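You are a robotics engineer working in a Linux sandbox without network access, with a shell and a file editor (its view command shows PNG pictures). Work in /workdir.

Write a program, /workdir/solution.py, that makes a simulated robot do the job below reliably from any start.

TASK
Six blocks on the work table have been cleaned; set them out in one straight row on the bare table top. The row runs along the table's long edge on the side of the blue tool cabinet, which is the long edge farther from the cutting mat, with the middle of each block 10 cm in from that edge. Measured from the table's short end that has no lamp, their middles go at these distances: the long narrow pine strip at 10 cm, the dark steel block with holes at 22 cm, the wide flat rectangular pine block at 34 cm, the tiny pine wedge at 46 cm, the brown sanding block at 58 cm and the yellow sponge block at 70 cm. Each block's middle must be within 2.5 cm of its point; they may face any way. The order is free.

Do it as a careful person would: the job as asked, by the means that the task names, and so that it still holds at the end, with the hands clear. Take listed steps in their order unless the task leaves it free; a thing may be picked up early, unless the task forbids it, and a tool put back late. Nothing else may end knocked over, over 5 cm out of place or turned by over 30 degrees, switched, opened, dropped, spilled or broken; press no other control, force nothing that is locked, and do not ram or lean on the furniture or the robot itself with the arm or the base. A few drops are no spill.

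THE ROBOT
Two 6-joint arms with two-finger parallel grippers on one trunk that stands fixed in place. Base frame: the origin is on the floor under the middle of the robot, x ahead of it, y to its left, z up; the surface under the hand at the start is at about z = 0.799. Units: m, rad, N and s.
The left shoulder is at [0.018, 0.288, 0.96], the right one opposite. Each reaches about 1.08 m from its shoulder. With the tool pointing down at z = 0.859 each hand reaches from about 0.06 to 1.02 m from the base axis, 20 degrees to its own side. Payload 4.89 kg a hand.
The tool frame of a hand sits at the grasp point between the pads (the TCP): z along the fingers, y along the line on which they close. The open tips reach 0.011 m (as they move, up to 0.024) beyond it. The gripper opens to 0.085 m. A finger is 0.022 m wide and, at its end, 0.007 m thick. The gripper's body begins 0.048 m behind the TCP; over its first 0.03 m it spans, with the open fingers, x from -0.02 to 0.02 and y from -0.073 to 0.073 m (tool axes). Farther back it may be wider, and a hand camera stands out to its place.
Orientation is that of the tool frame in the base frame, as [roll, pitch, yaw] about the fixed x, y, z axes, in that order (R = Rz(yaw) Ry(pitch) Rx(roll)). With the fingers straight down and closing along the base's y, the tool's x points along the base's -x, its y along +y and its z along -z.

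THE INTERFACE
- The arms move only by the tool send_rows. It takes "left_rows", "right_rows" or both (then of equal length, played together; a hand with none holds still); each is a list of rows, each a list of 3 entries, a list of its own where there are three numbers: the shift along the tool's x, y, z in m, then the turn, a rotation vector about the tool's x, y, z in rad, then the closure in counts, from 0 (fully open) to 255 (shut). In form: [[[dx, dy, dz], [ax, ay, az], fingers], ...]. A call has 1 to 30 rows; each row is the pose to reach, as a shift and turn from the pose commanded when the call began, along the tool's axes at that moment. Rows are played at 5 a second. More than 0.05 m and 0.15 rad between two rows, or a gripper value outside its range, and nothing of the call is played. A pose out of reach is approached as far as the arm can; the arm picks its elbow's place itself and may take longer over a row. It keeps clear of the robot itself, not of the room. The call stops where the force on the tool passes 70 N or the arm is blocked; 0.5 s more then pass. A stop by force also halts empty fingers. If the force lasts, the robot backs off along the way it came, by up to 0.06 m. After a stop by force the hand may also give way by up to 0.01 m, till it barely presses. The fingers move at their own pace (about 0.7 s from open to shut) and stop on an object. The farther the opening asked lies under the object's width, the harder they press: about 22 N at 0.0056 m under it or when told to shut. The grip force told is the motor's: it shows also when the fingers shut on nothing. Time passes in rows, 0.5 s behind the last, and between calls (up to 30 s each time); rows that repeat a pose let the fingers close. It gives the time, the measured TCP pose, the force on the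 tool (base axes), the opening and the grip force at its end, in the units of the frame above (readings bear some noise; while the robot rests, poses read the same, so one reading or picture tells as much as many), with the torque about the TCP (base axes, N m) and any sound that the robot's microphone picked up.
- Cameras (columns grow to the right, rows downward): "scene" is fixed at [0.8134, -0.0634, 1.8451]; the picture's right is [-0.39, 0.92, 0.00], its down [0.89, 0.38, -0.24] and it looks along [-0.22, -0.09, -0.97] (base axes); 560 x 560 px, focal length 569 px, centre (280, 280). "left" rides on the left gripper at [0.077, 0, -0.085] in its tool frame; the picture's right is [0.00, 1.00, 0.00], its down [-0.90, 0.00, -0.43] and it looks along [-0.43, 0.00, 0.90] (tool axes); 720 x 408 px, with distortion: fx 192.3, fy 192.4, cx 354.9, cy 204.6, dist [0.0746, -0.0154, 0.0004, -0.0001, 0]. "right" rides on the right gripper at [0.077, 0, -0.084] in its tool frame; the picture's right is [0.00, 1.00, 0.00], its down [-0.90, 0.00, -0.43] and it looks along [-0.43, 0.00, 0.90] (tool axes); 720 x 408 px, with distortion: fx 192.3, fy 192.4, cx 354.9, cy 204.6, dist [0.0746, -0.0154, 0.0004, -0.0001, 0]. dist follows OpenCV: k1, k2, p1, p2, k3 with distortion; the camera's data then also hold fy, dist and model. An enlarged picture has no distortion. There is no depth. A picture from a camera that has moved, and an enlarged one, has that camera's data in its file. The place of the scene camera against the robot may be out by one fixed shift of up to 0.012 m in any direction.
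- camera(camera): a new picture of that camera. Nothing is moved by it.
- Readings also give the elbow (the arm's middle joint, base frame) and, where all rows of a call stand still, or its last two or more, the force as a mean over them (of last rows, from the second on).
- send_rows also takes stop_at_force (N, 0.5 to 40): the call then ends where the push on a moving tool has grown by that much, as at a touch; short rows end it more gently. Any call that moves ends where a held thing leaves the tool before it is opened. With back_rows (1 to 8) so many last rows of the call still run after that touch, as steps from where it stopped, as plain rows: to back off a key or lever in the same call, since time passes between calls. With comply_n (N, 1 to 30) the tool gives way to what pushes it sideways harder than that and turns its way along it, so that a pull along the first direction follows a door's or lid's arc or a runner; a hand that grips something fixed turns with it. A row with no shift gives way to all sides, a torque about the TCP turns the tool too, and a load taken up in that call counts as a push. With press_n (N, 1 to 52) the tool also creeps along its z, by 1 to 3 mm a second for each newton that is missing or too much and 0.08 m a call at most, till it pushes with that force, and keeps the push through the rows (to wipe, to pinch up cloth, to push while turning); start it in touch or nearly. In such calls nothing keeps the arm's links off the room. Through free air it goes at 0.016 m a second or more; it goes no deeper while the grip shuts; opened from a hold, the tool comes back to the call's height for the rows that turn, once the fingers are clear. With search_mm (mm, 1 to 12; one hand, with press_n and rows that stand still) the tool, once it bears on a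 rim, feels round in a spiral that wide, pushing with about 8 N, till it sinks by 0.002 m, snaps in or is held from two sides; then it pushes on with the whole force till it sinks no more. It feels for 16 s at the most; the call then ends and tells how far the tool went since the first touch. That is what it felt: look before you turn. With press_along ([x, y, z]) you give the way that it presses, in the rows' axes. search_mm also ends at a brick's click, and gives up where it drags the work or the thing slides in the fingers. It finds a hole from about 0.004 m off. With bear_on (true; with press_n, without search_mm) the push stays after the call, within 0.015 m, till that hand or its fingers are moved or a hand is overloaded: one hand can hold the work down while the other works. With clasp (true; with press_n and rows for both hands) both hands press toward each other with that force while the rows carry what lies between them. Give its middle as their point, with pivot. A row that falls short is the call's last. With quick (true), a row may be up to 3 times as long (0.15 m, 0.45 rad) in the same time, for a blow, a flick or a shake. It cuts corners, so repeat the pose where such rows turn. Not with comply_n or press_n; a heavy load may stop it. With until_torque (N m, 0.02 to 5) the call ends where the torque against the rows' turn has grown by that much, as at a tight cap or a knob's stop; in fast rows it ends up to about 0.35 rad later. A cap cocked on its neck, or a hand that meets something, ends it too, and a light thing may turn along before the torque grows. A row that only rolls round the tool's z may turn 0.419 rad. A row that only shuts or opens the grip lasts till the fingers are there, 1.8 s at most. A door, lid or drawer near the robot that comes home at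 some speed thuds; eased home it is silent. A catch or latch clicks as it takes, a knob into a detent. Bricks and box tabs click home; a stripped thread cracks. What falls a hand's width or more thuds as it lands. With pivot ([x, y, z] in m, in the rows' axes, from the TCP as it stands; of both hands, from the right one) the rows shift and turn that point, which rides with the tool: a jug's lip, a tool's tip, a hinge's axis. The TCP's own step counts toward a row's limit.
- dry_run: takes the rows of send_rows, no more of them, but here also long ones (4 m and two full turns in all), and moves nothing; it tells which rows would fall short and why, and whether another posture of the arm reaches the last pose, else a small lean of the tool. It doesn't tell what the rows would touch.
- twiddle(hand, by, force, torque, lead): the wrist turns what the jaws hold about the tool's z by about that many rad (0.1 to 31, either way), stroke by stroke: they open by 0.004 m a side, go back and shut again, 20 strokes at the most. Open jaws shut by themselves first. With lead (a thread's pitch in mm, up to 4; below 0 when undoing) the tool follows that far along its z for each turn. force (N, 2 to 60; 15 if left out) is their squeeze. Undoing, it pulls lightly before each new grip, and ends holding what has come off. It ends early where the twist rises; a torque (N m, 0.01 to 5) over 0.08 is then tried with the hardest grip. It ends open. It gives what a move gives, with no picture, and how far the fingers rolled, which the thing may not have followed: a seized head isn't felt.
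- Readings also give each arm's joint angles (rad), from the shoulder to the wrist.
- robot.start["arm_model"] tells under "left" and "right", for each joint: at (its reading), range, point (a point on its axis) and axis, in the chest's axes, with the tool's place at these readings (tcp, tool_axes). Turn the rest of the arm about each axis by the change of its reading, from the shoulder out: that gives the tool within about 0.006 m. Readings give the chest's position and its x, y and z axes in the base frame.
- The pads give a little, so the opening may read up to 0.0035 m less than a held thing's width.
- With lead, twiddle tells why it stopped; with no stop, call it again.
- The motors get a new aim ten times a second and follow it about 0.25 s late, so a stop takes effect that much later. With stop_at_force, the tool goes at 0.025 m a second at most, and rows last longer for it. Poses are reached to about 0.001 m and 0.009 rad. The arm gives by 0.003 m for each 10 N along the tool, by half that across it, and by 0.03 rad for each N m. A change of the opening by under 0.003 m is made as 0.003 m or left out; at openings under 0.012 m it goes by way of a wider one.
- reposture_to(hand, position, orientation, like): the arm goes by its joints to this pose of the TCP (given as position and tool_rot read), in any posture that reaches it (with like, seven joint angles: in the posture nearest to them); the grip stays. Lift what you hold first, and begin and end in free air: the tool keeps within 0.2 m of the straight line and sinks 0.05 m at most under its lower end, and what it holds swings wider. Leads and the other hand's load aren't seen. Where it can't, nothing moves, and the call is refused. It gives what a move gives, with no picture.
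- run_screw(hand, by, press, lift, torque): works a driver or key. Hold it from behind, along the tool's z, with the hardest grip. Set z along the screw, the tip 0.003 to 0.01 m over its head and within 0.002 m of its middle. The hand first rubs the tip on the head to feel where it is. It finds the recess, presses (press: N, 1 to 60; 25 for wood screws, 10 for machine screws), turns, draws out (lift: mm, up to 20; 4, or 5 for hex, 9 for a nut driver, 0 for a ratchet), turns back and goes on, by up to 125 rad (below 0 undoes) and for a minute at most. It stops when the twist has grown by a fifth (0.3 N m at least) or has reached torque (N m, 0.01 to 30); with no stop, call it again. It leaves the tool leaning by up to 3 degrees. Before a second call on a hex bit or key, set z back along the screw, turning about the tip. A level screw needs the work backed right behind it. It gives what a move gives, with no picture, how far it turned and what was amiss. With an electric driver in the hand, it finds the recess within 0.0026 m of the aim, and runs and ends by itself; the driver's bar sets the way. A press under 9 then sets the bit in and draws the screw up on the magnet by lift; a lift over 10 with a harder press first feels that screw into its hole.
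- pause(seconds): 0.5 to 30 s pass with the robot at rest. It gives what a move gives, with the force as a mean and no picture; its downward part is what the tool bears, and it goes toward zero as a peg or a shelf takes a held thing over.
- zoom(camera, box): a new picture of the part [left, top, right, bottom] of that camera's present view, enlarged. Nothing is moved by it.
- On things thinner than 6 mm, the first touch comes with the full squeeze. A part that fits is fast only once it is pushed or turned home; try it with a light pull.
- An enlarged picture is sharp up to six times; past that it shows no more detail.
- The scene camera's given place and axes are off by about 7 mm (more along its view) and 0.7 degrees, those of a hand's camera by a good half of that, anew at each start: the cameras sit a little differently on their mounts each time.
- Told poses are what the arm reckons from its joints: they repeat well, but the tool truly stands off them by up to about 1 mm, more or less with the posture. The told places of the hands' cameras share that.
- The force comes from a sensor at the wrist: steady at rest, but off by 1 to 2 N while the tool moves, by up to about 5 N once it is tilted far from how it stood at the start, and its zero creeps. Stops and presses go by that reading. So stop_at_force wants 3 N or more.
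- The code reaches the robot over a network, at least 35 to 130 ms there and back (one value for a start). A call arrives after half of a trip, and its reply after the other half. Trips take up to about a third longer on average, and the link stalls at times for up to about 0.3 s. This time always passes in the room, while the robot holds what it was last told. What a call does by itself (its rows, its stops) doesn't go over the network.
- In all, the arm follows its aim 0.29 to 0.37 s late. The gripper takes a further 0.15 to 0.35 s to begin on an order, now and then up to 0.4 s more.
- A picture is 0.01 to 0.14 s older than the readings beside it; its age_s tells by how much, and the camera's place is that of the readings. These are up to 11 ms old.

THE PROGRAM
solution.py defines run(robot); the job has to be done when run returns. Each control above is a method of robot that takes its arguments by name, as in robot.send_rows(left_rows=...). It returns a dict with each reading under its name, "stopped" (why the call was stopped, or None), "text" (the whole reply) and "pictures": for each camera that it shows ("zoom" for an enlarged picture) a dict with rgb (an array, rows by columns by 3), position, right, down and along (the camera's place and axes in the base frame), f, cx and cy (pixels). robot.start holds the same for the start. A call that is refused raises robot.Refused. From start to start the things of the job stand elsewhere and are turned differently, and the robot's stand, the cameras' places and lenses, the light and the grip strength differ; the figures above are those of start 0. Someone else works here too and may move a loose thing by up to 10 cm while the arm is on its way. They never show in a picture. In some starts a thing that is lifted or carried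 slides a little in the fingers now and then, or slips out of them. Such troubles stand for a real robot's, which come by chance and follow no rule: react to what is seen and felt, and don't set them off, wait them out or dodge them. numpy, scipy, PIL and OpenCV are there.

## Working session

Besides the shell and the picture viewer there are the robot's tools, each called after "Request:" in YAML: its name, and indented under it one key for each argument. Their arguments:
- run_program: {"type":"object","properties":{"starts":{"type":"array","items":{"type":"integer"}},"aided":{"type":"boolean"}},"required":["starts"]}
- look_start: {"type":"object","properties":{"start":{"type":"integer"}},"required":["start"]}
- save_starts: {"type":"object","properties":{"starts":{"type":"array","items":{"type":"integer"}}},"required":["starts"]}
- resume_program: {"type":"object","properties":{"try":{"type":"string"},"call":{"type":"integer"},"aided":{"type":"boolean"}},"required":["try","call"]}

Start 0 reads:
time_s: 0.0
left_position: [0.5466, 0.1248, 1.0431]
left_tool_rot: [-3.141, 0.0, 3.141]
left_contact_force: [0.0, 0.0, 0.0]
left_torque: [0.0, 0.0, 0.0]
left_opening: 0.0852
left_grasp_force: 0.1
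left_joint angles: [0.307, 0.171, 0.0, 1.641, 1.812, 1.571, 0.307]
left_elbow: [0.1272, 0.3909, 1.3789]
right_position: [0.5326, -0.3065, 1.1273]
right_tool_rot: [3.14, 0.0, -3.14]
right_contact_force: [0.0, 0.0, 0.0]
right_torque: [0.0, 0.0, 0.0]
right_opening: 0.0852
right_grasp_force: 0.0
right_joint angles: [-0.044, -0.058, 0.0, 1.667, 1.609, 1.569, -0.045]
right_elbow: [0.0362, -0.412, 1.384]
chest position: [0.0001, 0.0001, 0.96]
chest axes: [[1.0, 0.0, 0.0], [0.0, 1.0, 0.0], [0.0, 0.0, 1.0]]
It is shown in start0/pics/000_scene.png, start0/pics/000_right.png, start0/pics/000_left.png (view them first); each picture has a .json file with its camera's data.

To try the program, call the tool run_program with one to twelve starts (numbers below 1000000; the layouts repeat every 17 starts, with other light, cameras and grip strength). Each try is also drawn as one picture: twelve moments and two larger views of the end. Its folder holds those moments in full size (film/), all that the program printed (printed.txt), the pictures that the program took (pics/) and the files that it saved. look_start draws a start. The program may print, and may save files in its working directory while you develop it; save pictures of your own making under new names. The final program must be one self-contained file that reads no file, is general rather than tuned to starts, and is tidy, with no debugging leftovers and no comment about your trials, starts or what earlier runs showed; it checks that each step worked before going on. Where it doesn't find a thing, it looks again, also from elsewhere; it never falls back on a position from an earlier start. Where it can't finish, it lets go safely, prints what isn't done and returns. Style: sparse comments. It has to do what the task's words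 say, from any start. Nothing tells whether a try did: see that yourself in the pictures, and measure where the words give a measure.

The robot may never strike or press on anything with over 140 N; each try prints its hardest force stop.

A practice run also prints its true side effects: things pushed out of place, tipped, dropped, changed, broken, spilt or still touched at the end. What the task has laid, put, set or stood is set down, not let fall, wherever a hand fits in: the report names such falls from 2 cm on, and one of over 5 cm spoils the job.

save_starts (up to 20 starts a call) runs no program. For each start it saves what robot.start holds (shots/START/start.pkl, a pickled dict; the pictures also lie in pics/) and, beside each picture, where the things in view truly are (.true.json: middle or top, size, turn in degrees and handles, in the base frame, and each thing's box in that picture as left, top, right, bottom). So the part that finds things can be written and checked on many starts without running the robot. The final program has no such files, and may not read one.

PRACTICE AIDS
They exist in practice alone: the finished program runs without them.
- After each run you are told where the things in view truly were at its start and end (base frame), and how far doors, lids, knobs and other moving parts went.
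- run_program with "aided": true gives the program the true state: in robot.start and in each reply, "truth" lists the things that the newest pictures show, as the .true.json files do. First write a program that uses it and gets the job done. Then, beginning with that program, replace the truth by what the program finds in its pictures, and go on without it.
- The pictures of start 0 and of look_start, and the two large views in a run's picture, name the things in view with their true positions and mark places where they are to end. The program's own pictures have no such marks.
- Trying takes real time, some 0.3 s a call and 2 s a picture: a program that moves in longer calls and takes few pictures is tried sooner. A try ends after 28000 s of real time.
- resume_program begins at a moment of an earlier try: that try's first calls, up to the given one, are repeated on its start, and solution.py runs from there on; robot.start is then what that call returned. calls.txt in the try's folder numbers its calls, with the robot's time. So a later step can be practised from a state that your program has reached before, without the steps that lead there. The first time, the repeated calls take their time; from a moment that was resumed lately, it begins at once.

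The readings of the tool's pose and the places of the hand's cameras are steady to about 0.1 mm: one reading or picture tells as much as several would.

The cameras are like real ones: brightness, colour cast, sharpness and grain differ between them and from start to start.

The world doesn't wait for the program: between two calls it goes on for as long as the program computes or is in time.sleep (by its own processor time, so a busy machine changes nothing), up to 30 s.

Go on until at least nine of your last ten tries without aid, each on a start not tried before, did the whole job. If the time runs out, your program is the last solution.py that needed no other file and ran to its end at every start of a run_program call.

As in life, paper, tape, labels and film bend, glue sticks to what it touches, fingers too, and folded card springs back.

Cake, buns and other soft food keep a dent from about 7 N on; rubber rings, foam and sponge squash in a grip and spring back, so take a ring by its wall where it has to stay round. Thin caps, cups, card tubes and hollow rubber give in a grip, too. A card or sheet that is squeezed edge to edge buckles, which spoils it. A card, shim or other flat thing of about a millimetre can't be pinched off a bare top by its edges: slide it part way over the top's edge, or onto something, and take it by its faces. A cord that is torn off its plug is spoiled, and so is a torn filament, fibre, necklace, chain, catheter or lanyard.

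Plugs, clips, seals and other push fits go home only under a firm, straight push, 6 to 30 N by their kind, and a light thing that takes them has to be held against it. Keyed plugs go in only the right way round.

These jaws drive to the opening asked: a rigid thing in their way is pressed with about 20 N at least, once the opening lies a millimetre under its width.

```bash
cd /workdir; ls -laR . | head -50; cat start0/pics/*.json; nproc; python3 -V; pip list 2>/dev/null
```

```text
.:
total 16
drwxr-xr-x  4 agent agent 4096 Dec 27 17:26 .
drwxr-xr-x 22 root  root  4096 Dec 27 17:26 ..
drwxr-xr-x  2 agent agent 4096 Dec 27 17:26 pics
drwxr-xr-x  3 agent agent 4096 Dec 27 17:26 start0

./pics:
total 8
drwxr-xr-x 2 agent agent 4096 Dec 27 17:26 .
drwxr-xr-x 4 agent agent 4096 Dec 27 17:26 ..

./start0:
total 12
drwxr-xr-x 3 agent agent 4096 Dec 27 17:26 .
drwxr-xr-x 4 agent agent 4096 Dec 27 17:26 ..
drwxr-xr-x 2 agent agent 4096 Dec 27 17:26 pics

./start0/pics:
total 1296
drwxr-xr-x 2 agent agent   4096 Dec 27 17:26 .
drwxr-xr-x 3 agent agent   4096 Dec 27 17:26 ..
-rw-r--r-- 1 agent agent    273 Jan  1  1970 000_left.json
-rw-r--r-- 1 agent agent 388091 Jan  1  1970 000_left.png
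-rw-r--r-- 1 agent agent    275 Jan  1  1970 000_right.json
-rw-r--r-- 1 agent agent 390417 Jan  1  1970 000_right.png
-rw-r--r-- 1 agent agent    199 Jan  1  1970 000_scene.json
-rw-r--r-- 1 agent agent 523566 Jan  1  1970 000_scene.png
{"position": [0.471, 0.1251, 1.1281], "right": [0.0002, 1.0, 0.0001], "down": [0.9023, -0.0002, 0.4312], "along": [0.4312, 0.0001, -0.9023], "f": 192.3, "cx": 354.9, "cy": 204.6, "fy": 192.4, "dist": [0.0746, -0.0154, 0.0004, -0.0001, 0], "model": "radial", "age_s": 0.031}{"position": [0.4561, -0.3071, 1.2114], "right": [-0.0014, 1.0, 0.0023], "down": [0.9022, 0.0004, 0.4314], "along": [0.4314, 0.0027, -0.9022], "f": 192.3, "cx": 354.9, "cy": 204.6, "fy": 192.4, "dist": [0.0746, -0.0154, 0.0004, -0.0001, 0], "model": "radial", "age_s": 0.024}{"position": [0.8134, -0.0634, 1.8451], "right": [-0.3898, 0.9209, 0.0], "down": [0.8939, 0.3783, -0.2404], "along": [-0.2214, -0.0937, -0.9707], "f": 569.2, "cx": 280.0, "cy": 280.0, "age_s": 0.094}2
Python 3.13.15
```

View /workdir/start0/pics/000_scene.png

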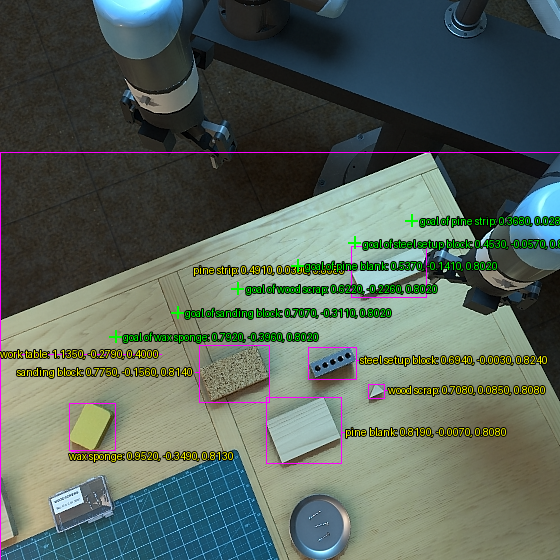

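View /workdir/start0/pics/000_left.png

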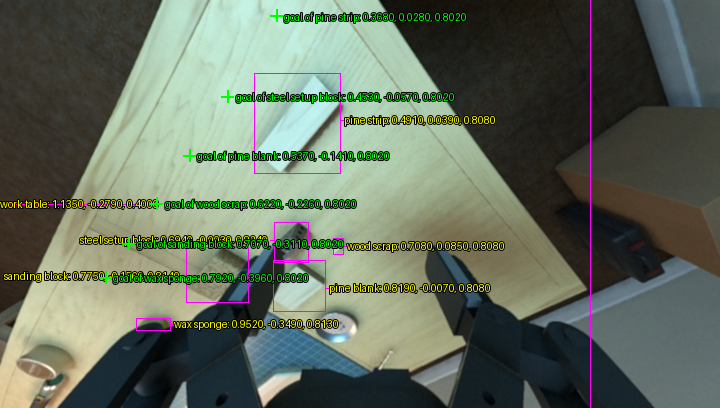

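View /workdir/start0/pics/000_right.png

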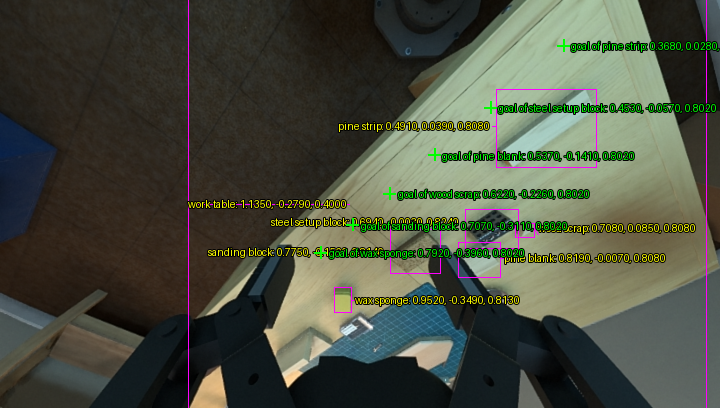

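Request:
save_starts:
  starts: [0,1,2,3,4,5,6,7,8,9,10,11,12,13,14,15,16,17,18,19]

```text
shots/0: start.pkl, pics/000_scene.true.json, pics/000_right.true.json, pics/000_left.true.json
shots/1: start.pkl, pics/000_scene.true.json, pics/000_right.true.json, pics/000_left.true.json
shots/2: start.pkl, pics/000_scene.true.json, pics/000_right.true.json, pics/000_left.true.json
shots/3: start.pkl, pics/000_scene.true.json, pics/000_right.true.json, pics/000_left.true.json
shots/4: start.pkl, pics/000_scene.true.json, pics/000_right.true.json, pics/000_left.true.json
shots/5: start.pkl, pics/000_scene.true.json, pics/000_right.true.json, pics/000_left.true.json
shots/6: start.pkl, pics/000_scene.true.json, pics/000_right.true.json, pics/000_left.true.json
shots/7: start.pkl, pics/000_scene.true.json, pics/000_right.true.json, pics/000_left.true.json
shots/8: start.pkl, pics/000_scene.true.json, pics/000_right.true.json, pics/000_left.true.json
shots/9: start.pkl, pics/000_scene.true.json, pics/000_right.true.json, pics/000_left.true.json
shots/10: start.pkl, pics/000_scene.true.json, pics/000_right.true.json, pics/000_left.true.json
shots/11: start.pkl, pics/000_scene.true.json, pics/000_right.true.json, pics/000_left.true.json
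shots/12: start.pkl, pics/000_scene.true.json, pics/000_right.true.json, pics/000_left.true.json
shots/13: start.pkl, pics/000_scene.true.json, pics/000_right.true.json, pics/000_left.true.json
shots/14: start.pkl, pics/000_scene.true.json, pics/000_right.true.json, pics/000_left.true.json
shots/15: start.pkl, pics/000_scene.true.json, pics/000_right.true.json, pics/000_left.true.json
shots/16: start.pkl, pics/000_scene.true.json, pics/000_right.true.json, pics/000_left.true.json
shots/17: start.pkl, pics/000_scene.true.json, pics/000_right.true.json, pics/000_left.true.json
shots/18: start.pkl, pics/000_scene.true.json, pics/000_right.true.json, pics/000_left.true.json
shots/19: start.pkl, pics/000_scene.true.json, pics/000_right.true.json, pics/000_left.true.json
```

```bash
cd /workdir; ls shots/0 shots/0/pics; cat shots/0/pics/000_scene.true.json; echo; python3 -c "
import pickle
s=pickle.load(open('shots/0/start.pkl','rb'))
for k,v in s.items():
    if k=='pictures':
        for c,p in v.items(): print(c,{a:(b if a!='rgb' else b.shape) for a,b in p.items()})
    else: print(k,repr(v))
import cv2,scipy,numpy; print(cv2.__version__,scipy.__version__,numpy.__version__)
"
```

```text
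shots/0:
pics
start.pkl

shots/0/pics:
000_left.json
000_left.png
000_left.true.json
000_right.json
000_right.png
000_right.true.json
000_scene.json
000_scene.png
000_scene.true.json
{"time_s": 0.0, "things": [{"name": "pine strip", "centre": [0.491, 0.039, 0.808], "size": [0.14, 0.045, 0.019], "yaw": 135.0, "tilt": 0, "foot_top_z": [0.799, 0.818], "box": [351, 246, 426, 297]}, {"name": "work table", "centre": [1.135, -0.279, 0.4], "size": [1.72, 0.85, 0.799], "yaw": 135.0, "tilt": 0, "foot_top_z": [0.0, 0.799], "box": [0, 152, 560, 560]}, {"name": "steel setup block", "centre": [0.694, -0.003, 0.824], "size": [0.076, 0.025, 0.051], "yaw": 135.0, "tilt": 0, "foot_top_z": [0.799, 0.85], "box": [308, 347, 356, 379]}, {"name": "pine blank", "centre": [0.819, -0.007, 0.808], "size": [0.11, 0.075, 0.019], "yaw": 135.0, "tilt": 0, "foot_top_z": [0.799, 0.818], "box": [266, 397, 341, 463]}, {"name": "wood scrap", "centre": [0.708, 0.085, 0.808], "size": [0.029, 0.019, 0.019], "yaw": 133.0, "tilt": 0, "foot_top_z": [0.799, 0.818], "box": [368, 384, 384, 398]}, {"name": "sanding block", "centre": [0.775, -0.156, 0.814], "size": [0.11, 0.062, 0.03], "yaw": 135.0, "tilt": 0, "foot_top_z": [0.799, 0.829], "box": [199, 345, 269, 402]}, {"name": "wax sponge", "centre": [0.952, -0.349, 0.813], "corners": [[0.92, -0.37, 0.811], [0.984, -0.372, 0.825], [0.985, -0.327, 0.825], [0.92, -0.326, 0.806]], "top_z": 0.827, "box": [69, 403, 115, 450]}]}
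stopped None
text 'time_s: 0.0\nleft_position: [0.5466, 0.1248, 1.0431]\nleft_tool_rot: [-3.141, 0.0, 3.141]\nleft_contact_force: [0.0, 0.0, 0.0]\nleft_torque: [0.0, 0.0, 0.0]\nleft_opening: 0.0852\nleft_grasp_force: 0.1\nleft_joint angles: [0.307, 0.171, 0.0, 1.641, 1.812, 1.571, 0.307]\nleft_elbow: [0.1272, 0.3909, 1.3789]\nright_position: [0.5326, -0.3065, 1.1273]\nright_tool_rot: [3.14, 0.0, -3.14]\nright_contact_force: [0.0, 0.0, 0.0]\nright_torque: [0.0, 0.0, 0.0]\nright_opening: 0.0852\nright_grasp_force: 0.0\nright_joint angles: [-0.044, -0.058, 0.0, 1.667, 1.609, 1.569, -0.045]\nright_elbow: [0.0362, -0.412, 1.384]\nchest position: [0.0001, 0.0001, 0.96]\nchest axes: [[1.0, 0.0, 0.0], [0.0, 1.0, 0.0], [0.0, 0.0, 1.0]]'
time_s 0.0
left_position [0.5466, 0.1248, 1.0431]
left_tool_rot [-3.141, 0.0, 3.141]
left_contact_force [0.0, 0.0, 0.0]
left_torque [0.0, 0.0, 0.0]
left_opening 0.0852
left_grasp_force 0.1
left_joint angles [0.307, 0.171, 0.0, 1.641, 1.812, 1.571, 0.307]
left_elbow [0.1272, 0.3909, 1.3789]
right_position [0.5326, -0.3065, 1.1273]
right_tool_rot [3.14, 0.0, -3.14]
right_contact_force [0.0, 0.0, 0.0]
right_torque [0.0, 0.0, 0.0]
right_opening 0.0852
right_grasp_force 0.0
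right_joint angles [-0.044, -0.058, 0.0, 1.667, 1.609, 1.569, -0.045]
right_elbow [0.0362, -0.412, 1.384]
chest position [0.0001, 0.0001, 0.96]
chest axes [[1.0, 0.0, 0.0], [0.0, 1.0, 0.0], [0.0, 0.0, 1.0]]
scene {'position': array([ 0.8134, -0.0634,  1.8451]), 'right': array([-0.3898,  0.9209,  0.    ]), 'down': array([ 0.8939,  0.3783, -0.2404]), 'along': array([-0.2214, -0.0937, -0.9707]), 'f': 569.2, 'cx': 280.0, 'cy': 280.0, 'age_s': 0.094, 'rgb': (560, 560, 3)}
right {'position': array([ 0.4561, -0.3071,  1.2114]), 'right': array([-0.0014,  1.    ,  0.0023]), 'down': array([9.022e-01, 4.000e-04, 4.314e-01]), 'along': array([ 0.4314,  0.0027, -0.9022]), 'f': 192.3, 'cx': 354.9, 'cy': 204.6, 'fy': 192.4, 'dist': array([ 0.0746, -0.0154,  0.0004, -0.0001,  0.    ]), 'model': 'radial', 'age_s': 0.024, 'rgb': (408, 720, 3)}
left {'position': array([0.471 , 0.1251, 1.1281]), 'right': array([2.e-04, 1.e+00, 1.e-04]), 'down': array([ 9.023e-01, -2.000e-04,  4.312e-01]), 'along': array([ 4.312e-01,  1.000e-04, -9.023e-01]), 'f': 192.3, 'cx': 354.9, 'cy': 204.6, 'fy': 192.4, 'dist': array([ 0.0746, -0.0154,  0.0004, -0.0001,  0.    ]), 'model': 'radial', 'age_s': 0.031, 'rgb': (408, 720, 3)}
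arm_model {'left': {'at': [0.3077, 0.17104, 0.0, 1.64096, 1.81218, 1.57045, 0.30718], 'range': [[-2.96706, 2.96706], [-1.65806, 1.95477], [0.0, 0.0], [0.03491, 2.86234], [-1.15192, 4.76475], [-2.96706, 2.96706], [-3.05433, 3.05433]], 'point': [[0.06, 0.42, 0.0], [0.0182, 0.2885, 0.0], [0.0182, 0.2885, 0.0], [0.1268, 0.3914, 0.4188], [0.4896, 0.2762, 0.3252], [0.4512, 0.1551, 0.3252], [0.5465, 0.1248, 0.2252]], 'axis': [[0.0, 0.0, -1.0], [0.3028, 0.953, 0.0], [0.0, 0.0, 0.0], [0.3028, 0.953, 0.0], [-0.3028, -0.953, 0.0], [0.953, -0.3028, 0.0003], [-0.0002, 0.0004, 1.0]], 'slides': [False, False, False, False, False, False, False], 'tcp': [0.5465, 0.1247, 0.0832], 'tool_axes': [[-1.0, 0.0005, -0.0002], [0.0005, 1.0, -0.0004], [0.0002, -0.0004, -1.0]]}, 'right': {'at': [-0.04451, -0.05812, 0.0, 1.66731, 1.60937, 1.56923, -0.04555], 'range': [[-2.96706, 2.96706], [-1.65806, 1.95477], [0.0, 0.0], [0.03491, 2.86234], [-1.15192, 4.76475], [-2.96706, 2.96706], [-3.05433, 3.05433]], 'point': [[0.06, -0.42, 0.0], [0.0661, -0.2821, 0.0], [0.0661, -0.2821, 0.0], [0.0356, -0.4119, 0.4243], [0.427, -0.4293, 0.4093], [0.4326, -0.3024, 0.4093], [0.5325, -0.3067, 0.3093]], 'axis': [[0.0, 0.0, 1.0], [0.0444, 0.999, 0.0], [0.0, 0.0, 0.0], [0.0444, 0.999, 0.0], [-0.0444, -0.999, 0.0], [-0.999, 0.0444, -0.0003], [0.0004, 0.0016, -1.0]], 'slides': [False, False, False, False, False, False, False], 'tcp': [0.5326, -0.3065, 0.1673], 'tool_axes': [[-1.0, -0.0012, -0.0004], [-0.0012, 1.0, 0.0016], [0.0004, 0.0016, -1.0]]}}
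4.12.0 1.16.1 2.3.5
```

```bash
cd /workdir; mkdir -p dev; cat > dev/mont.py <<'E'
import sys,cv2,numpy as np
def mont(ims,cols,out,labels=None):
    h=max(i.shape[0] for i in ims); w=max(i.shape[1] for i in ims)
    rows=(len(ims)+cols-1)//cols
    M=np.zeros((rows*h,cols*w,3),np.uint8)
    for k,i in enumerate(ims):
        i=i.copy()
        if labels: cv2.putText(i,str(labels[k]),(4,18),0,0.6,(0,0,255),2)
        M[k//cols*h:k//cols*h+i.shape[0],k%cols*w:k%cols*w+i.shape[1]]=i
    cv2.imwrite(out,M)
E
python3 - <<'E'
import sys; sys.path.insert(0,'dev')
from mont import *
import json,pickle
for n,rg in enumerate([range(0,9),range(9,18)]):
    mont([cv2.imread(f'shots/{s}/pics/000_scene.png') for s in rg],3,f'dev/m{n}.png',list(rg))
for s in range(20):
    st=pickle.load(open(f'shots/{s}/start.pkl','rb'))
    T={}
    for c in ['scene','left','right']:
        for t in json.load(open(f'shots/{s}/pics/000_{c}.true.json'))['things']: T.setdefault(t['name'],t)
    print(s,st['left_position'],st['right_position'],st['pictures']['scene']['position'],st['pictures']['scene']['f'],st['chest position'])
    for k,t in sorted(T.items()): print('   ',k,t['centre'],t.get('size'),t.get('yaw'),t.get('tilt'))
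E
```

```text
0 [0.5466, 0.1248, 1.0431] [0.5326, -0.3065, 1.1273] [ 0.8134 -0.0634  1.8451] 569.2 [0.0001, 0.0001, 0.96]
    pine blank [0.819, -0.007, 0.808] [0.11, 0.075, 0.019] 135.0 0
    pine strip [0.491, 0.039, 0.808] [0.14, 0.045, 0.019] 135.0 0
    sanding block [0.775, -0.156, 0.814] [0.11, 0.062, 0.03] 135.0 0
    steel setup block [0.694, -0.003, 0.824] [0.076, 0.025, 0.051] 135.0 0
    wax sponge [0.952, -0.349, 0.813] None None None
    wood scrap [0.708, 0.085, 0.808] [0.029, 0.019, 0.019] 133.0 0
    work table [1.135, -0.279, 0.4] [1.72, 0.85, 0.799] 135.0 0
1 [0.532, 0.1768, 1.0525] [0.6369, -0.3207, 1.109] [ 0.8053 -0.1086  1.8046] 464.4 [0.0002, -0.0002, 0.9601]
    pine blank [0.705, 0.086, 0.808] [0.11, 0.075, 0.019] 135.0 0
    pine strip [0.552, 0.218, 0.808] [0.14, 0.045, 0.019] 135.0 0
    sanding block [0.794, -0.142, 0.814] [0.11, 0.062, 0.03] 135.0 0
    steel setup block [0.805, 0.185, 0.824] [0.076, 0.025, 0.051] 135.0 0
    wax sponge [0.929, -0.139, 0.813] None None None
    wood scrap [0.658, 0.162, 0.808] [0.029, 0.019, 0.019] 92.0 0
    work table [1.17, -0.244, 0.4] [1.72, 0.85, 0.799] 135.0 0
2 [0.518, 0.2144, 1.074] [0.5458, -0.1236, 1.1267] [ 0.4027 -0.2122  1.8728] 448.7 [0.0001, 0.0002, 0.9599]
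    clear screw case [0.592, -0.427, 0.809] [0.096, 0.062, 0.017] 90.0 4
    pine blank [0.617, 0.223, 0.808] [0.11, 0.075, 0.019] 90.0 0
    pine strip [0.744, 0.219, 0.808] [0.14, 0.045, 0.019] 90.0 0
    sanding block [0.438, -0.02, 0.814] [0.11, 0.062, 0.03] 90.0 0
    screw case catch [0.624, -0.39, 0.817] None None None
    screw case lid [0.591, -0.426, 0.82] None None None
    steel dish [0.78, -0.07, 0.807] [0.104, 0.101, 0.016] 90.0 0
    steel setup block [0.814, 0.158, 0.824] [0.076, 0.025, 0.051] 90.0 0
    wax sponge [0.442, -0.229, 0.813] None None None
    wood scrap [0.614, 0.074, 0.808] [0.029, 0.019, 0.019] 164.0 0
    wood screw [0.595, -0.39, 0.807] [0.007, 0.006, 0.025] 83.0 90
    work table [0.655, -0.45, 0.4] [1.72, 0.85, 0.799] 90.0 0
3 [0.6354, 0.1867, 1.0452] [0.517, -0.3367, 1.0594] [ 0.5007 -0.3125  1.7889] 497.4 [0.0001, -0.0001, 0.9601]
    pine blank [0.588, -0.097, 0.808] [0.11, 0.075, 0.019] 135.0 0
    pine strip [0.536, 0.205, 0.808] [0.14, 0.045, 0.019] 135.0 0
    sanding block [0.787, -0.093, 0.814] [0.11, 0.062, 0.03] 135.0 0
    steel dish [0.955, 0.078, 0.807] [0.104, 0.101, 0.016] 135.0 0
    steel setup block [0.754, 0.187, 0.824] [0.076, 0.025, 0.051] 135.0 0
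    wax sponge [0.834, -0.347, 0.813] None None None
    wood scrap [0.831, 0.173, 0.808] [0.029, 0.019, 0.019] 108.0 0
    work table [1.135, -0.279, 0.4] [1.72, 0.85, 0.799] 135.0 0
4 [0.5169, 0.218, 1.1044] [0.6436, -0.3354, 1.0948] [ 0.9027 -0.0558  1.7321] 559.7 [0.0002, -0.0, 0.9601]
    pine blank [0.685, 0.054, 0.808] [0.11, 0.075, 0.019] 135.0 0
    pine strip [0.604, 0.189, 0.808] [0.14, 0.045, 0.019] 135.0 0
    sanding block [0.865, -0.074, 0.814] [0.11, 0.062, 0.03] 135.0 0
    steel setup block [0.758, 0.078, 0.824] [0.076, 0.025, 0.051] 135.0 0
    wax sponge [0.812, -0.156, 0.813] None None None
    wood scrap [0.903, 0.08, 0.808] [0.029, 0.019, 0.019] 62.0 0
    work table [1.135, -0.208, 0.4] [1.72, 0.85, 0.799] 135.0 0
5 [0.6815, 0.3039, 1.0651] [0.6011, -0.3068, 1.0876] [ 0.8915 -0.0149  1.7598] 572.0 [0.0, -0.0001, 0.96]
    pine blank [0.592, 0.189, 0.808] [0.11, 0.075, 0.019] 135.0 0
    pine strip [0.686, 0.238, 0.808] [0.14, 0.045, 0.019] 135.0 0
    sanding block [0.884, -0.003, 0.814] [0.11, 0.062, 0.03] 135.0 0
    steel dish [0.955, 0.219, 0.807] [0.104, 0.101, 0.016] 135.0 0
    steel setup block [0.888, 0.147, 0.824] [0.076, 0.025, 0.051] 135.0 0
    wax sponge [0.897, -0.182, 0.813] None None None
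    wood scrap [0.77, 0.038, 0.808] [0.029, 0.019, 0.019] 151.0 0
    wood screw [0.94, 0.207, 0.805] [0.007, 0.006, 0.025] -132.0 86
    work table [1.135, -0.138, 0.4] [1.72, 0.85, 0.799] 135.0 0
6 [0.6024, 0.3055, 1.1355] [0.5464, -0.1257, 1.1349] [0.9014 0.0124 1.7462] 447.6 [-0.0001, -0.0, 0.96]
    pine blank [0.606, 0.36, 0.808] [0.11, 0.075, 0.019] 135.0 0
    pine strip [0.522, 0.308, 0.808] [0.14, 0.045, 0.019] 135.0 0
    sanding block [0.767, -0.006, 0.814] [0.11, 0.062, 0.03] 135.0 0
    steel setup block [0.658, 0.402, 0.824] [0.076, 0.025, 0.051] 135.0 0
    wax sponge [0.73, -0.105, 0.813] None None None
    wood scrap [0.843, 0.111, 0.808] [0.029, 0.019, 0.019] -5.0 0
    work table [1.1, -0.173, 0.4] [1.72, 0.85, 0.799] 135.0 0
7 [0.5351, 0.1674, 1.1132] [0.5221, -0.3419, 1.1092] [ 0.9448 -0.1415  1.783 ] 497.0 [0.0001, -0.0002, 0.9601]
    pine blank [0.82, -0.161, 0.808] [0.11, 0.075, 0.019] 135.0 0
    pine strip [0.692, 0.148, 0.808] [0.14, 0.045, 0.019] 135.0 0
    sanding block [0.945, -0.139, 0.814] [0.11, 0.062, 0.03] 135.0 0
    steel setup block [0.867, 0.211, 0.824] [0.076, 0.025, 0.051] 135.0 0
    wax sponge [0.983, -0.291, 0.813] None None None
    wood scrap [0.807, -0.004, 0.808] [0.029, 0.019, 0.019] 53.0 0
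    work table [1.206, -0.208, 0.4] [1.72, 0.85, 0.799] 135.0 0
8 [0.5457, 0.2599, 1.0923] [0.5295, -0.1839, 1.1069] [ 0.4879 -0.1355  1.7926] 444.1 [0.0001, -0.0002, 0.96]
    pine blank [0.784, 0.141, 0.808] [0.11, 0.075, 0.019] 135.0 0
    pine strip [0.533, 0.243, 0.808] [0.14, 0.045, 0.019] 135.0 0
    sanding block [0.68, -0.05, 0.814] [0.11, 0.062, 0.03] 135.0 0
    steel setup block [0.687, 0.363, 0.824] [0.076, 0.025, 0.051] 135.0 0
    wax sponge [0.883, -0.086, 0.813] None None None
    wood scrap [0.79, 0.279, 0.808] [0.029, 0.019, 0.019] -91.0 0
    work table [1.135, -0.208, 0.4] [1.72, 0.85, 0.799] 135.0 0
9 [0.5184, 0.2122, 1.0912] [0.5054, -0.2421, 1.0619] [ 0.8113 -0.2427  1.7826] 492.8 [-0.0001, -0.0, 0.9601]
    pine blank [0.641, -0.14, 0.808] [0.11, 0.075, 0.019] 135.0 0
    pine strip [0.637, 0.233, 0.808] [0.14, 0.045, 0.019] 135.0 0
    sanding block [0.951, -0.125, 0.814] [0.11, 0.062, 0.03] 135.0 0
    steel setup block [0.783, 0.148, 0.824] [0.076, 0.025, 0.051] 135.0 0
    wax sponge [0.908, -0.267, 0.813] None None None
    wood scrap [0.891, 0.059, 0.808] [0.029, 0.019, 0.019] 169.0 0
    work table [1.206, -0.208, 0.4] [1.72, 0.85, 0.799] 135.0 0
10 [0.5335, 0.1716, 1.0576] [0.5945, -0.2781, 1.0998] [ 0.6667 -0.1835  1.7865] 473.5 [0.0001, 0.0001, 0.96]
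    pine blank [0.6, -0.009, 0.808] [0.11, 0.075, 0.019] 135.0 0
    pine strip [0.6, 0.259, 0.808] [0.14, 0.045, 0.019] 135.0 0
    sanding block [0.742, -0.074, 0.814] [0.11, 0.062, 0.03] 135.0 0
    steel setup block [0.759, 0.142, 0.824] [0.076, 0.025, 0.051] 135.0 0
    wax sponge [0.917, -0.153, 0.813] None None None
    wood scrap [0.868, 0.218, 0.808] [0.029, 0.019, 0.019] -156.0 0
    work table [1.135, -0.208, 0.4] [1.72, 0.85, 0.799] 135.0 0
11 [0.6122, 0.2027, 1.0636] [0.6073, -0.4208, 1.0752] [ 0.4211 -0.1773  1.7698] 482.8 [-0.0, 0.0001, 0.96]
    pine blank [0.666, -0.185, 0.808] [0.11, 0.075, 0.019] 135.0 0
    pine strip [0.67, 0.18, 0.808] [0.14, 0.045, 0.019] 135.0 0
    sanding block [0.839, -0.183, 0.814] [0.11, 0.062, 0.03] 135.0 0
    steel setup block [0.779, 0.112, 0.824] [0.076, 0.025, 0.051] 135.0 0
    wax sponge [0.972, -0.31, 0.813] None None None
    wood scrap [0.923, 0.176, 0.808] [0.029, 0.019, 0.019] 21.0 0
    work table [1.17, -0.244, 0.4] [1.72, 0.85, 0.799] 135.0 0
12 [0.5368, 0.1607, 1.1208] [0.639, -0.3304, 1.078] [ 0.8981 -0.0808  1.7646] 526.2 [-0.0, -0.0001, 0.9599]
    pine blank [0.688, 0.059, 0.808] [0.11, 0.075, 0.019] 135.0 0
    pine strip [0.649, 0.236, 0.808] [0.14, 0.045, 0.019] 135.0 0
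    sanding block [0.878, -0.069, 0.814] [0.11, 0.062, 0.03] 135.0 0
    steel setup block [0.798, 0.208, 0.824] [0.076, 0.025, 0.051] 135.0 0
    wax sponge [0.95, -0.156, 0.813] None None None
    wood scrap [0.796, 0.117, 0.808] [0.029, 0.019, 0.019] 16.0 0
    work table [1.17, -0.244, 0.4] [1.72, 0.85, 0.799] 135.0 0
13 [0.535, 0.1667, 1.1245] [0.5484, -0.3021, 1.0721] [ 0.5851 -0.2419  1.8204] 562.9 [-0.0, -0.0, 0.9601]
    pine blank [0.602, -0.086, 0.808] [0.11, 0.075, 0.019] 135.0 0
    pine strip [0.586, 0.17, 0.808] [0.14, 0.045, 0.019] 135.0 0
    sanding block [0.846, -0.054, 0.814] [0.11, 0.062, 0.03] 135.0 0
    steel setup block [0.768, 0.083, 0.824] [0.076, 0.025, 0.051] 135.0 0
    wax sponge [0.943, -0.252, 0.813] None None None
    wood scrap [0.661, 0.097, 0.808] [0.029, 0.019, 0.019] 117.0 0
    work table [1.135, -0.208, 0.4] [1.72, 0.85, 0.799] 135.0 0
14 [0.5367, 0.1604, 1.1326] [0.572, -0.3182, 1.0972] [ 0.7868 -0.0776  1.8163] 631.8 [0.0001, 0.0001, 0.9599]
    pine blank [0.614, -0.156, 0.808] [0.11, 0.075, 0.019] 135.0 0
    pine strip [0.577, 0.164, 0.808] [0.14, 0.045, 0.019] 135.0 0
    sanding block [0.85, -0.099, 0.814] [0.11, 0.062, 0.03] 135.0 0
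    steel setup block [0.707, 0.082, 0.824] [0.076, 0.025, 0.051] 135.0 0
    wax sponge [0.859, -0.354, 0.813] None None None
    wood scrap [0.819, 0.108, 0.808] [0.029, 0.019, 0.019] -62.0 0
    work table [1.135, -0.208, 0.4] [1.72, 0.85, 0.799] 135.0 0
15 [0.5453, 0.1296, 1.0821] [0.5, -0.335, 1.1013] [ 0.4997 -0.2347  1.7355] 536.2 [-0.0001, 0.0, 0.9599]
    pine blank [0.633, -0.104, 0.808] [0.11, 0.075, 0.019] 135.0 0
    pine strip [0.694, 0.136, 0.808] [0.14, 0.045, 0.019] 135.0 0
    sanding block [0.783, -0.207, 0.814] [0.11, 0.062, 0.03] 135.0 0
    steel setup block [0.762, 0.143, 0.824] [0.076, 0.025, 0.051] 135.0 0
    wax sponge [0.902, -0.151, 0.813] None None None
    wood scrap [0.863, 0.088, 0.808] [0.029, 0.019, 0.019] -93.0 0
    work table [1.135, -0.208, 0.4] [1.72, 0.85, 0.799] 135.0 0
16 [0.5314, 0.1778, 1.128] [0.661, -0.3877, 1.1094] [ 0.511  -0.2305  1.8027] 481.2 [0.0, -0.0, 0.96]
    pine blank [0.619, -0.151, 0.808] [0.11, 0.075, 0.019] 135.0 0
    pine strip [0.572, 0.119, 0.808] [0.14, 0.045, 0.019] 135.0 0
    sanding block [0.868, -0.238, 0.814] [0.11, 0.062, 0.03] 135.0 0
    steel setup block [0.786, -0.033, 0.824] [0.076, 0.025, 0.051] 135.0 0
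    wax sponge [0.957, -0.291, 0.813] None None None
    wood scrap [0.851, 0.106, 0.808] [0.029, 0.019, 0.019] -39.0 0
    work table [1.17, -0.244, 0.4] [1.72, 0.85, 0.799] 135.0 0
17 [0.5567, 0.0638, 1.0401] [0.6356, -0.396, 1.0934] [ 0.6779 -0.2895  1.8458] 546.5 [-0.0001, -0.0, 0.9601]
    pine blank [0.819, -0.007, 0.808] [0.11, 0.075, 0.019] 135.0 0
    pine strip [0.491, 0.039, 0.808] [0.14, 0.045, 0.019] 135.0 0
    sanding block [0.775, -0.156, 0.814] [0.11, 0.062, 0.03] 135.0 0
    steel setup block [0.694, -0.003, 0.824] [0.076, 0.025, 0.051] 135.0 0
    wax sponge [0.952, -0.349, 0.813] None None None
    wood scrap [0.708, 0.085, 0.808] [0.029, 0.019, 0.019] 133.0 0
    work table [1.135, -0.279, 0.4] [1.72, 0.85, 0.799] 135.0 0
18 [0.5439, 0.1362, 1.1333] [0.5215, -0.206, 1.1239] [ 0.8487 -0.1249  1.7919] 507.1 [-0.0001, -0.0, 0.9601]
    pine blank [0.705, 0.086, 0.808] [0.11, 0.075, 0.019] 135.0 0
    pine strip [0.552, 0.218, 0.808] [0.14, 0.045, 0.019] 135.0 0
    sanding block [0.794, -0.142, 0.814] [0.11, 0.062, 0.03] 135.0 0
    steel setup block [0.805, 0.185, 0.824] [0.076, 0.025, 0.051] 135.0 0
    wax sponge [0.929, -0.139, 0.813] None None None
    wood scrap [0.658, 0.162, 0.808] [0.029, 0.019, 0.019] 92.0 0
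    work table [1.17, -0.244, 0.4] [1.72, 0.85, 0.799] 135.0 0
19 [0.6129, 0.4024, 1.0322] [0.5467, -0.1236, 1.0888] [ 0.2754 -0.1625  1.8889] 574.4 [0.0001, 0.0001, 0.9602]
    clear screw case [0.592, -0.427, 0.809] [0.096, 0.062, 0.017] 90.0 4
    pine blank [0.617, 0.223, 0.808] [0.11, 0.075, 0.019] 90.0 0
    pine strip [0.744, 0.219, 0.808] [0.14, 0.045, 0.019] 90.0 0
    sanding block [0.438, -0.02, 0.814] [0.11, 0.062, 0.03] 90.0 0
    screw case lid [0.592, -0.426, 0.82] None None None
    steel dish [0.78, -0.07, 0.807] [0.104, 0.101, 0.016] 90.0 0
    steel setup block [0.814, 0.158, 0.824] [0.076, 0.025, 0.051] 90.0 0
    wax sponge [0.442, -0.229, 0.813] None None None
    wood scrap [0.614, 0.074, 0.808] [0.029, 0.019, 0.019] 164.0 0
    wood screw [0.761, -0.068, 0.805] [0.007, 0.006, 0.025] -177.0 86
    work table [0.655, -0.45, 0.4] [1.72, 0.85, 0.799] 90.0 0
```

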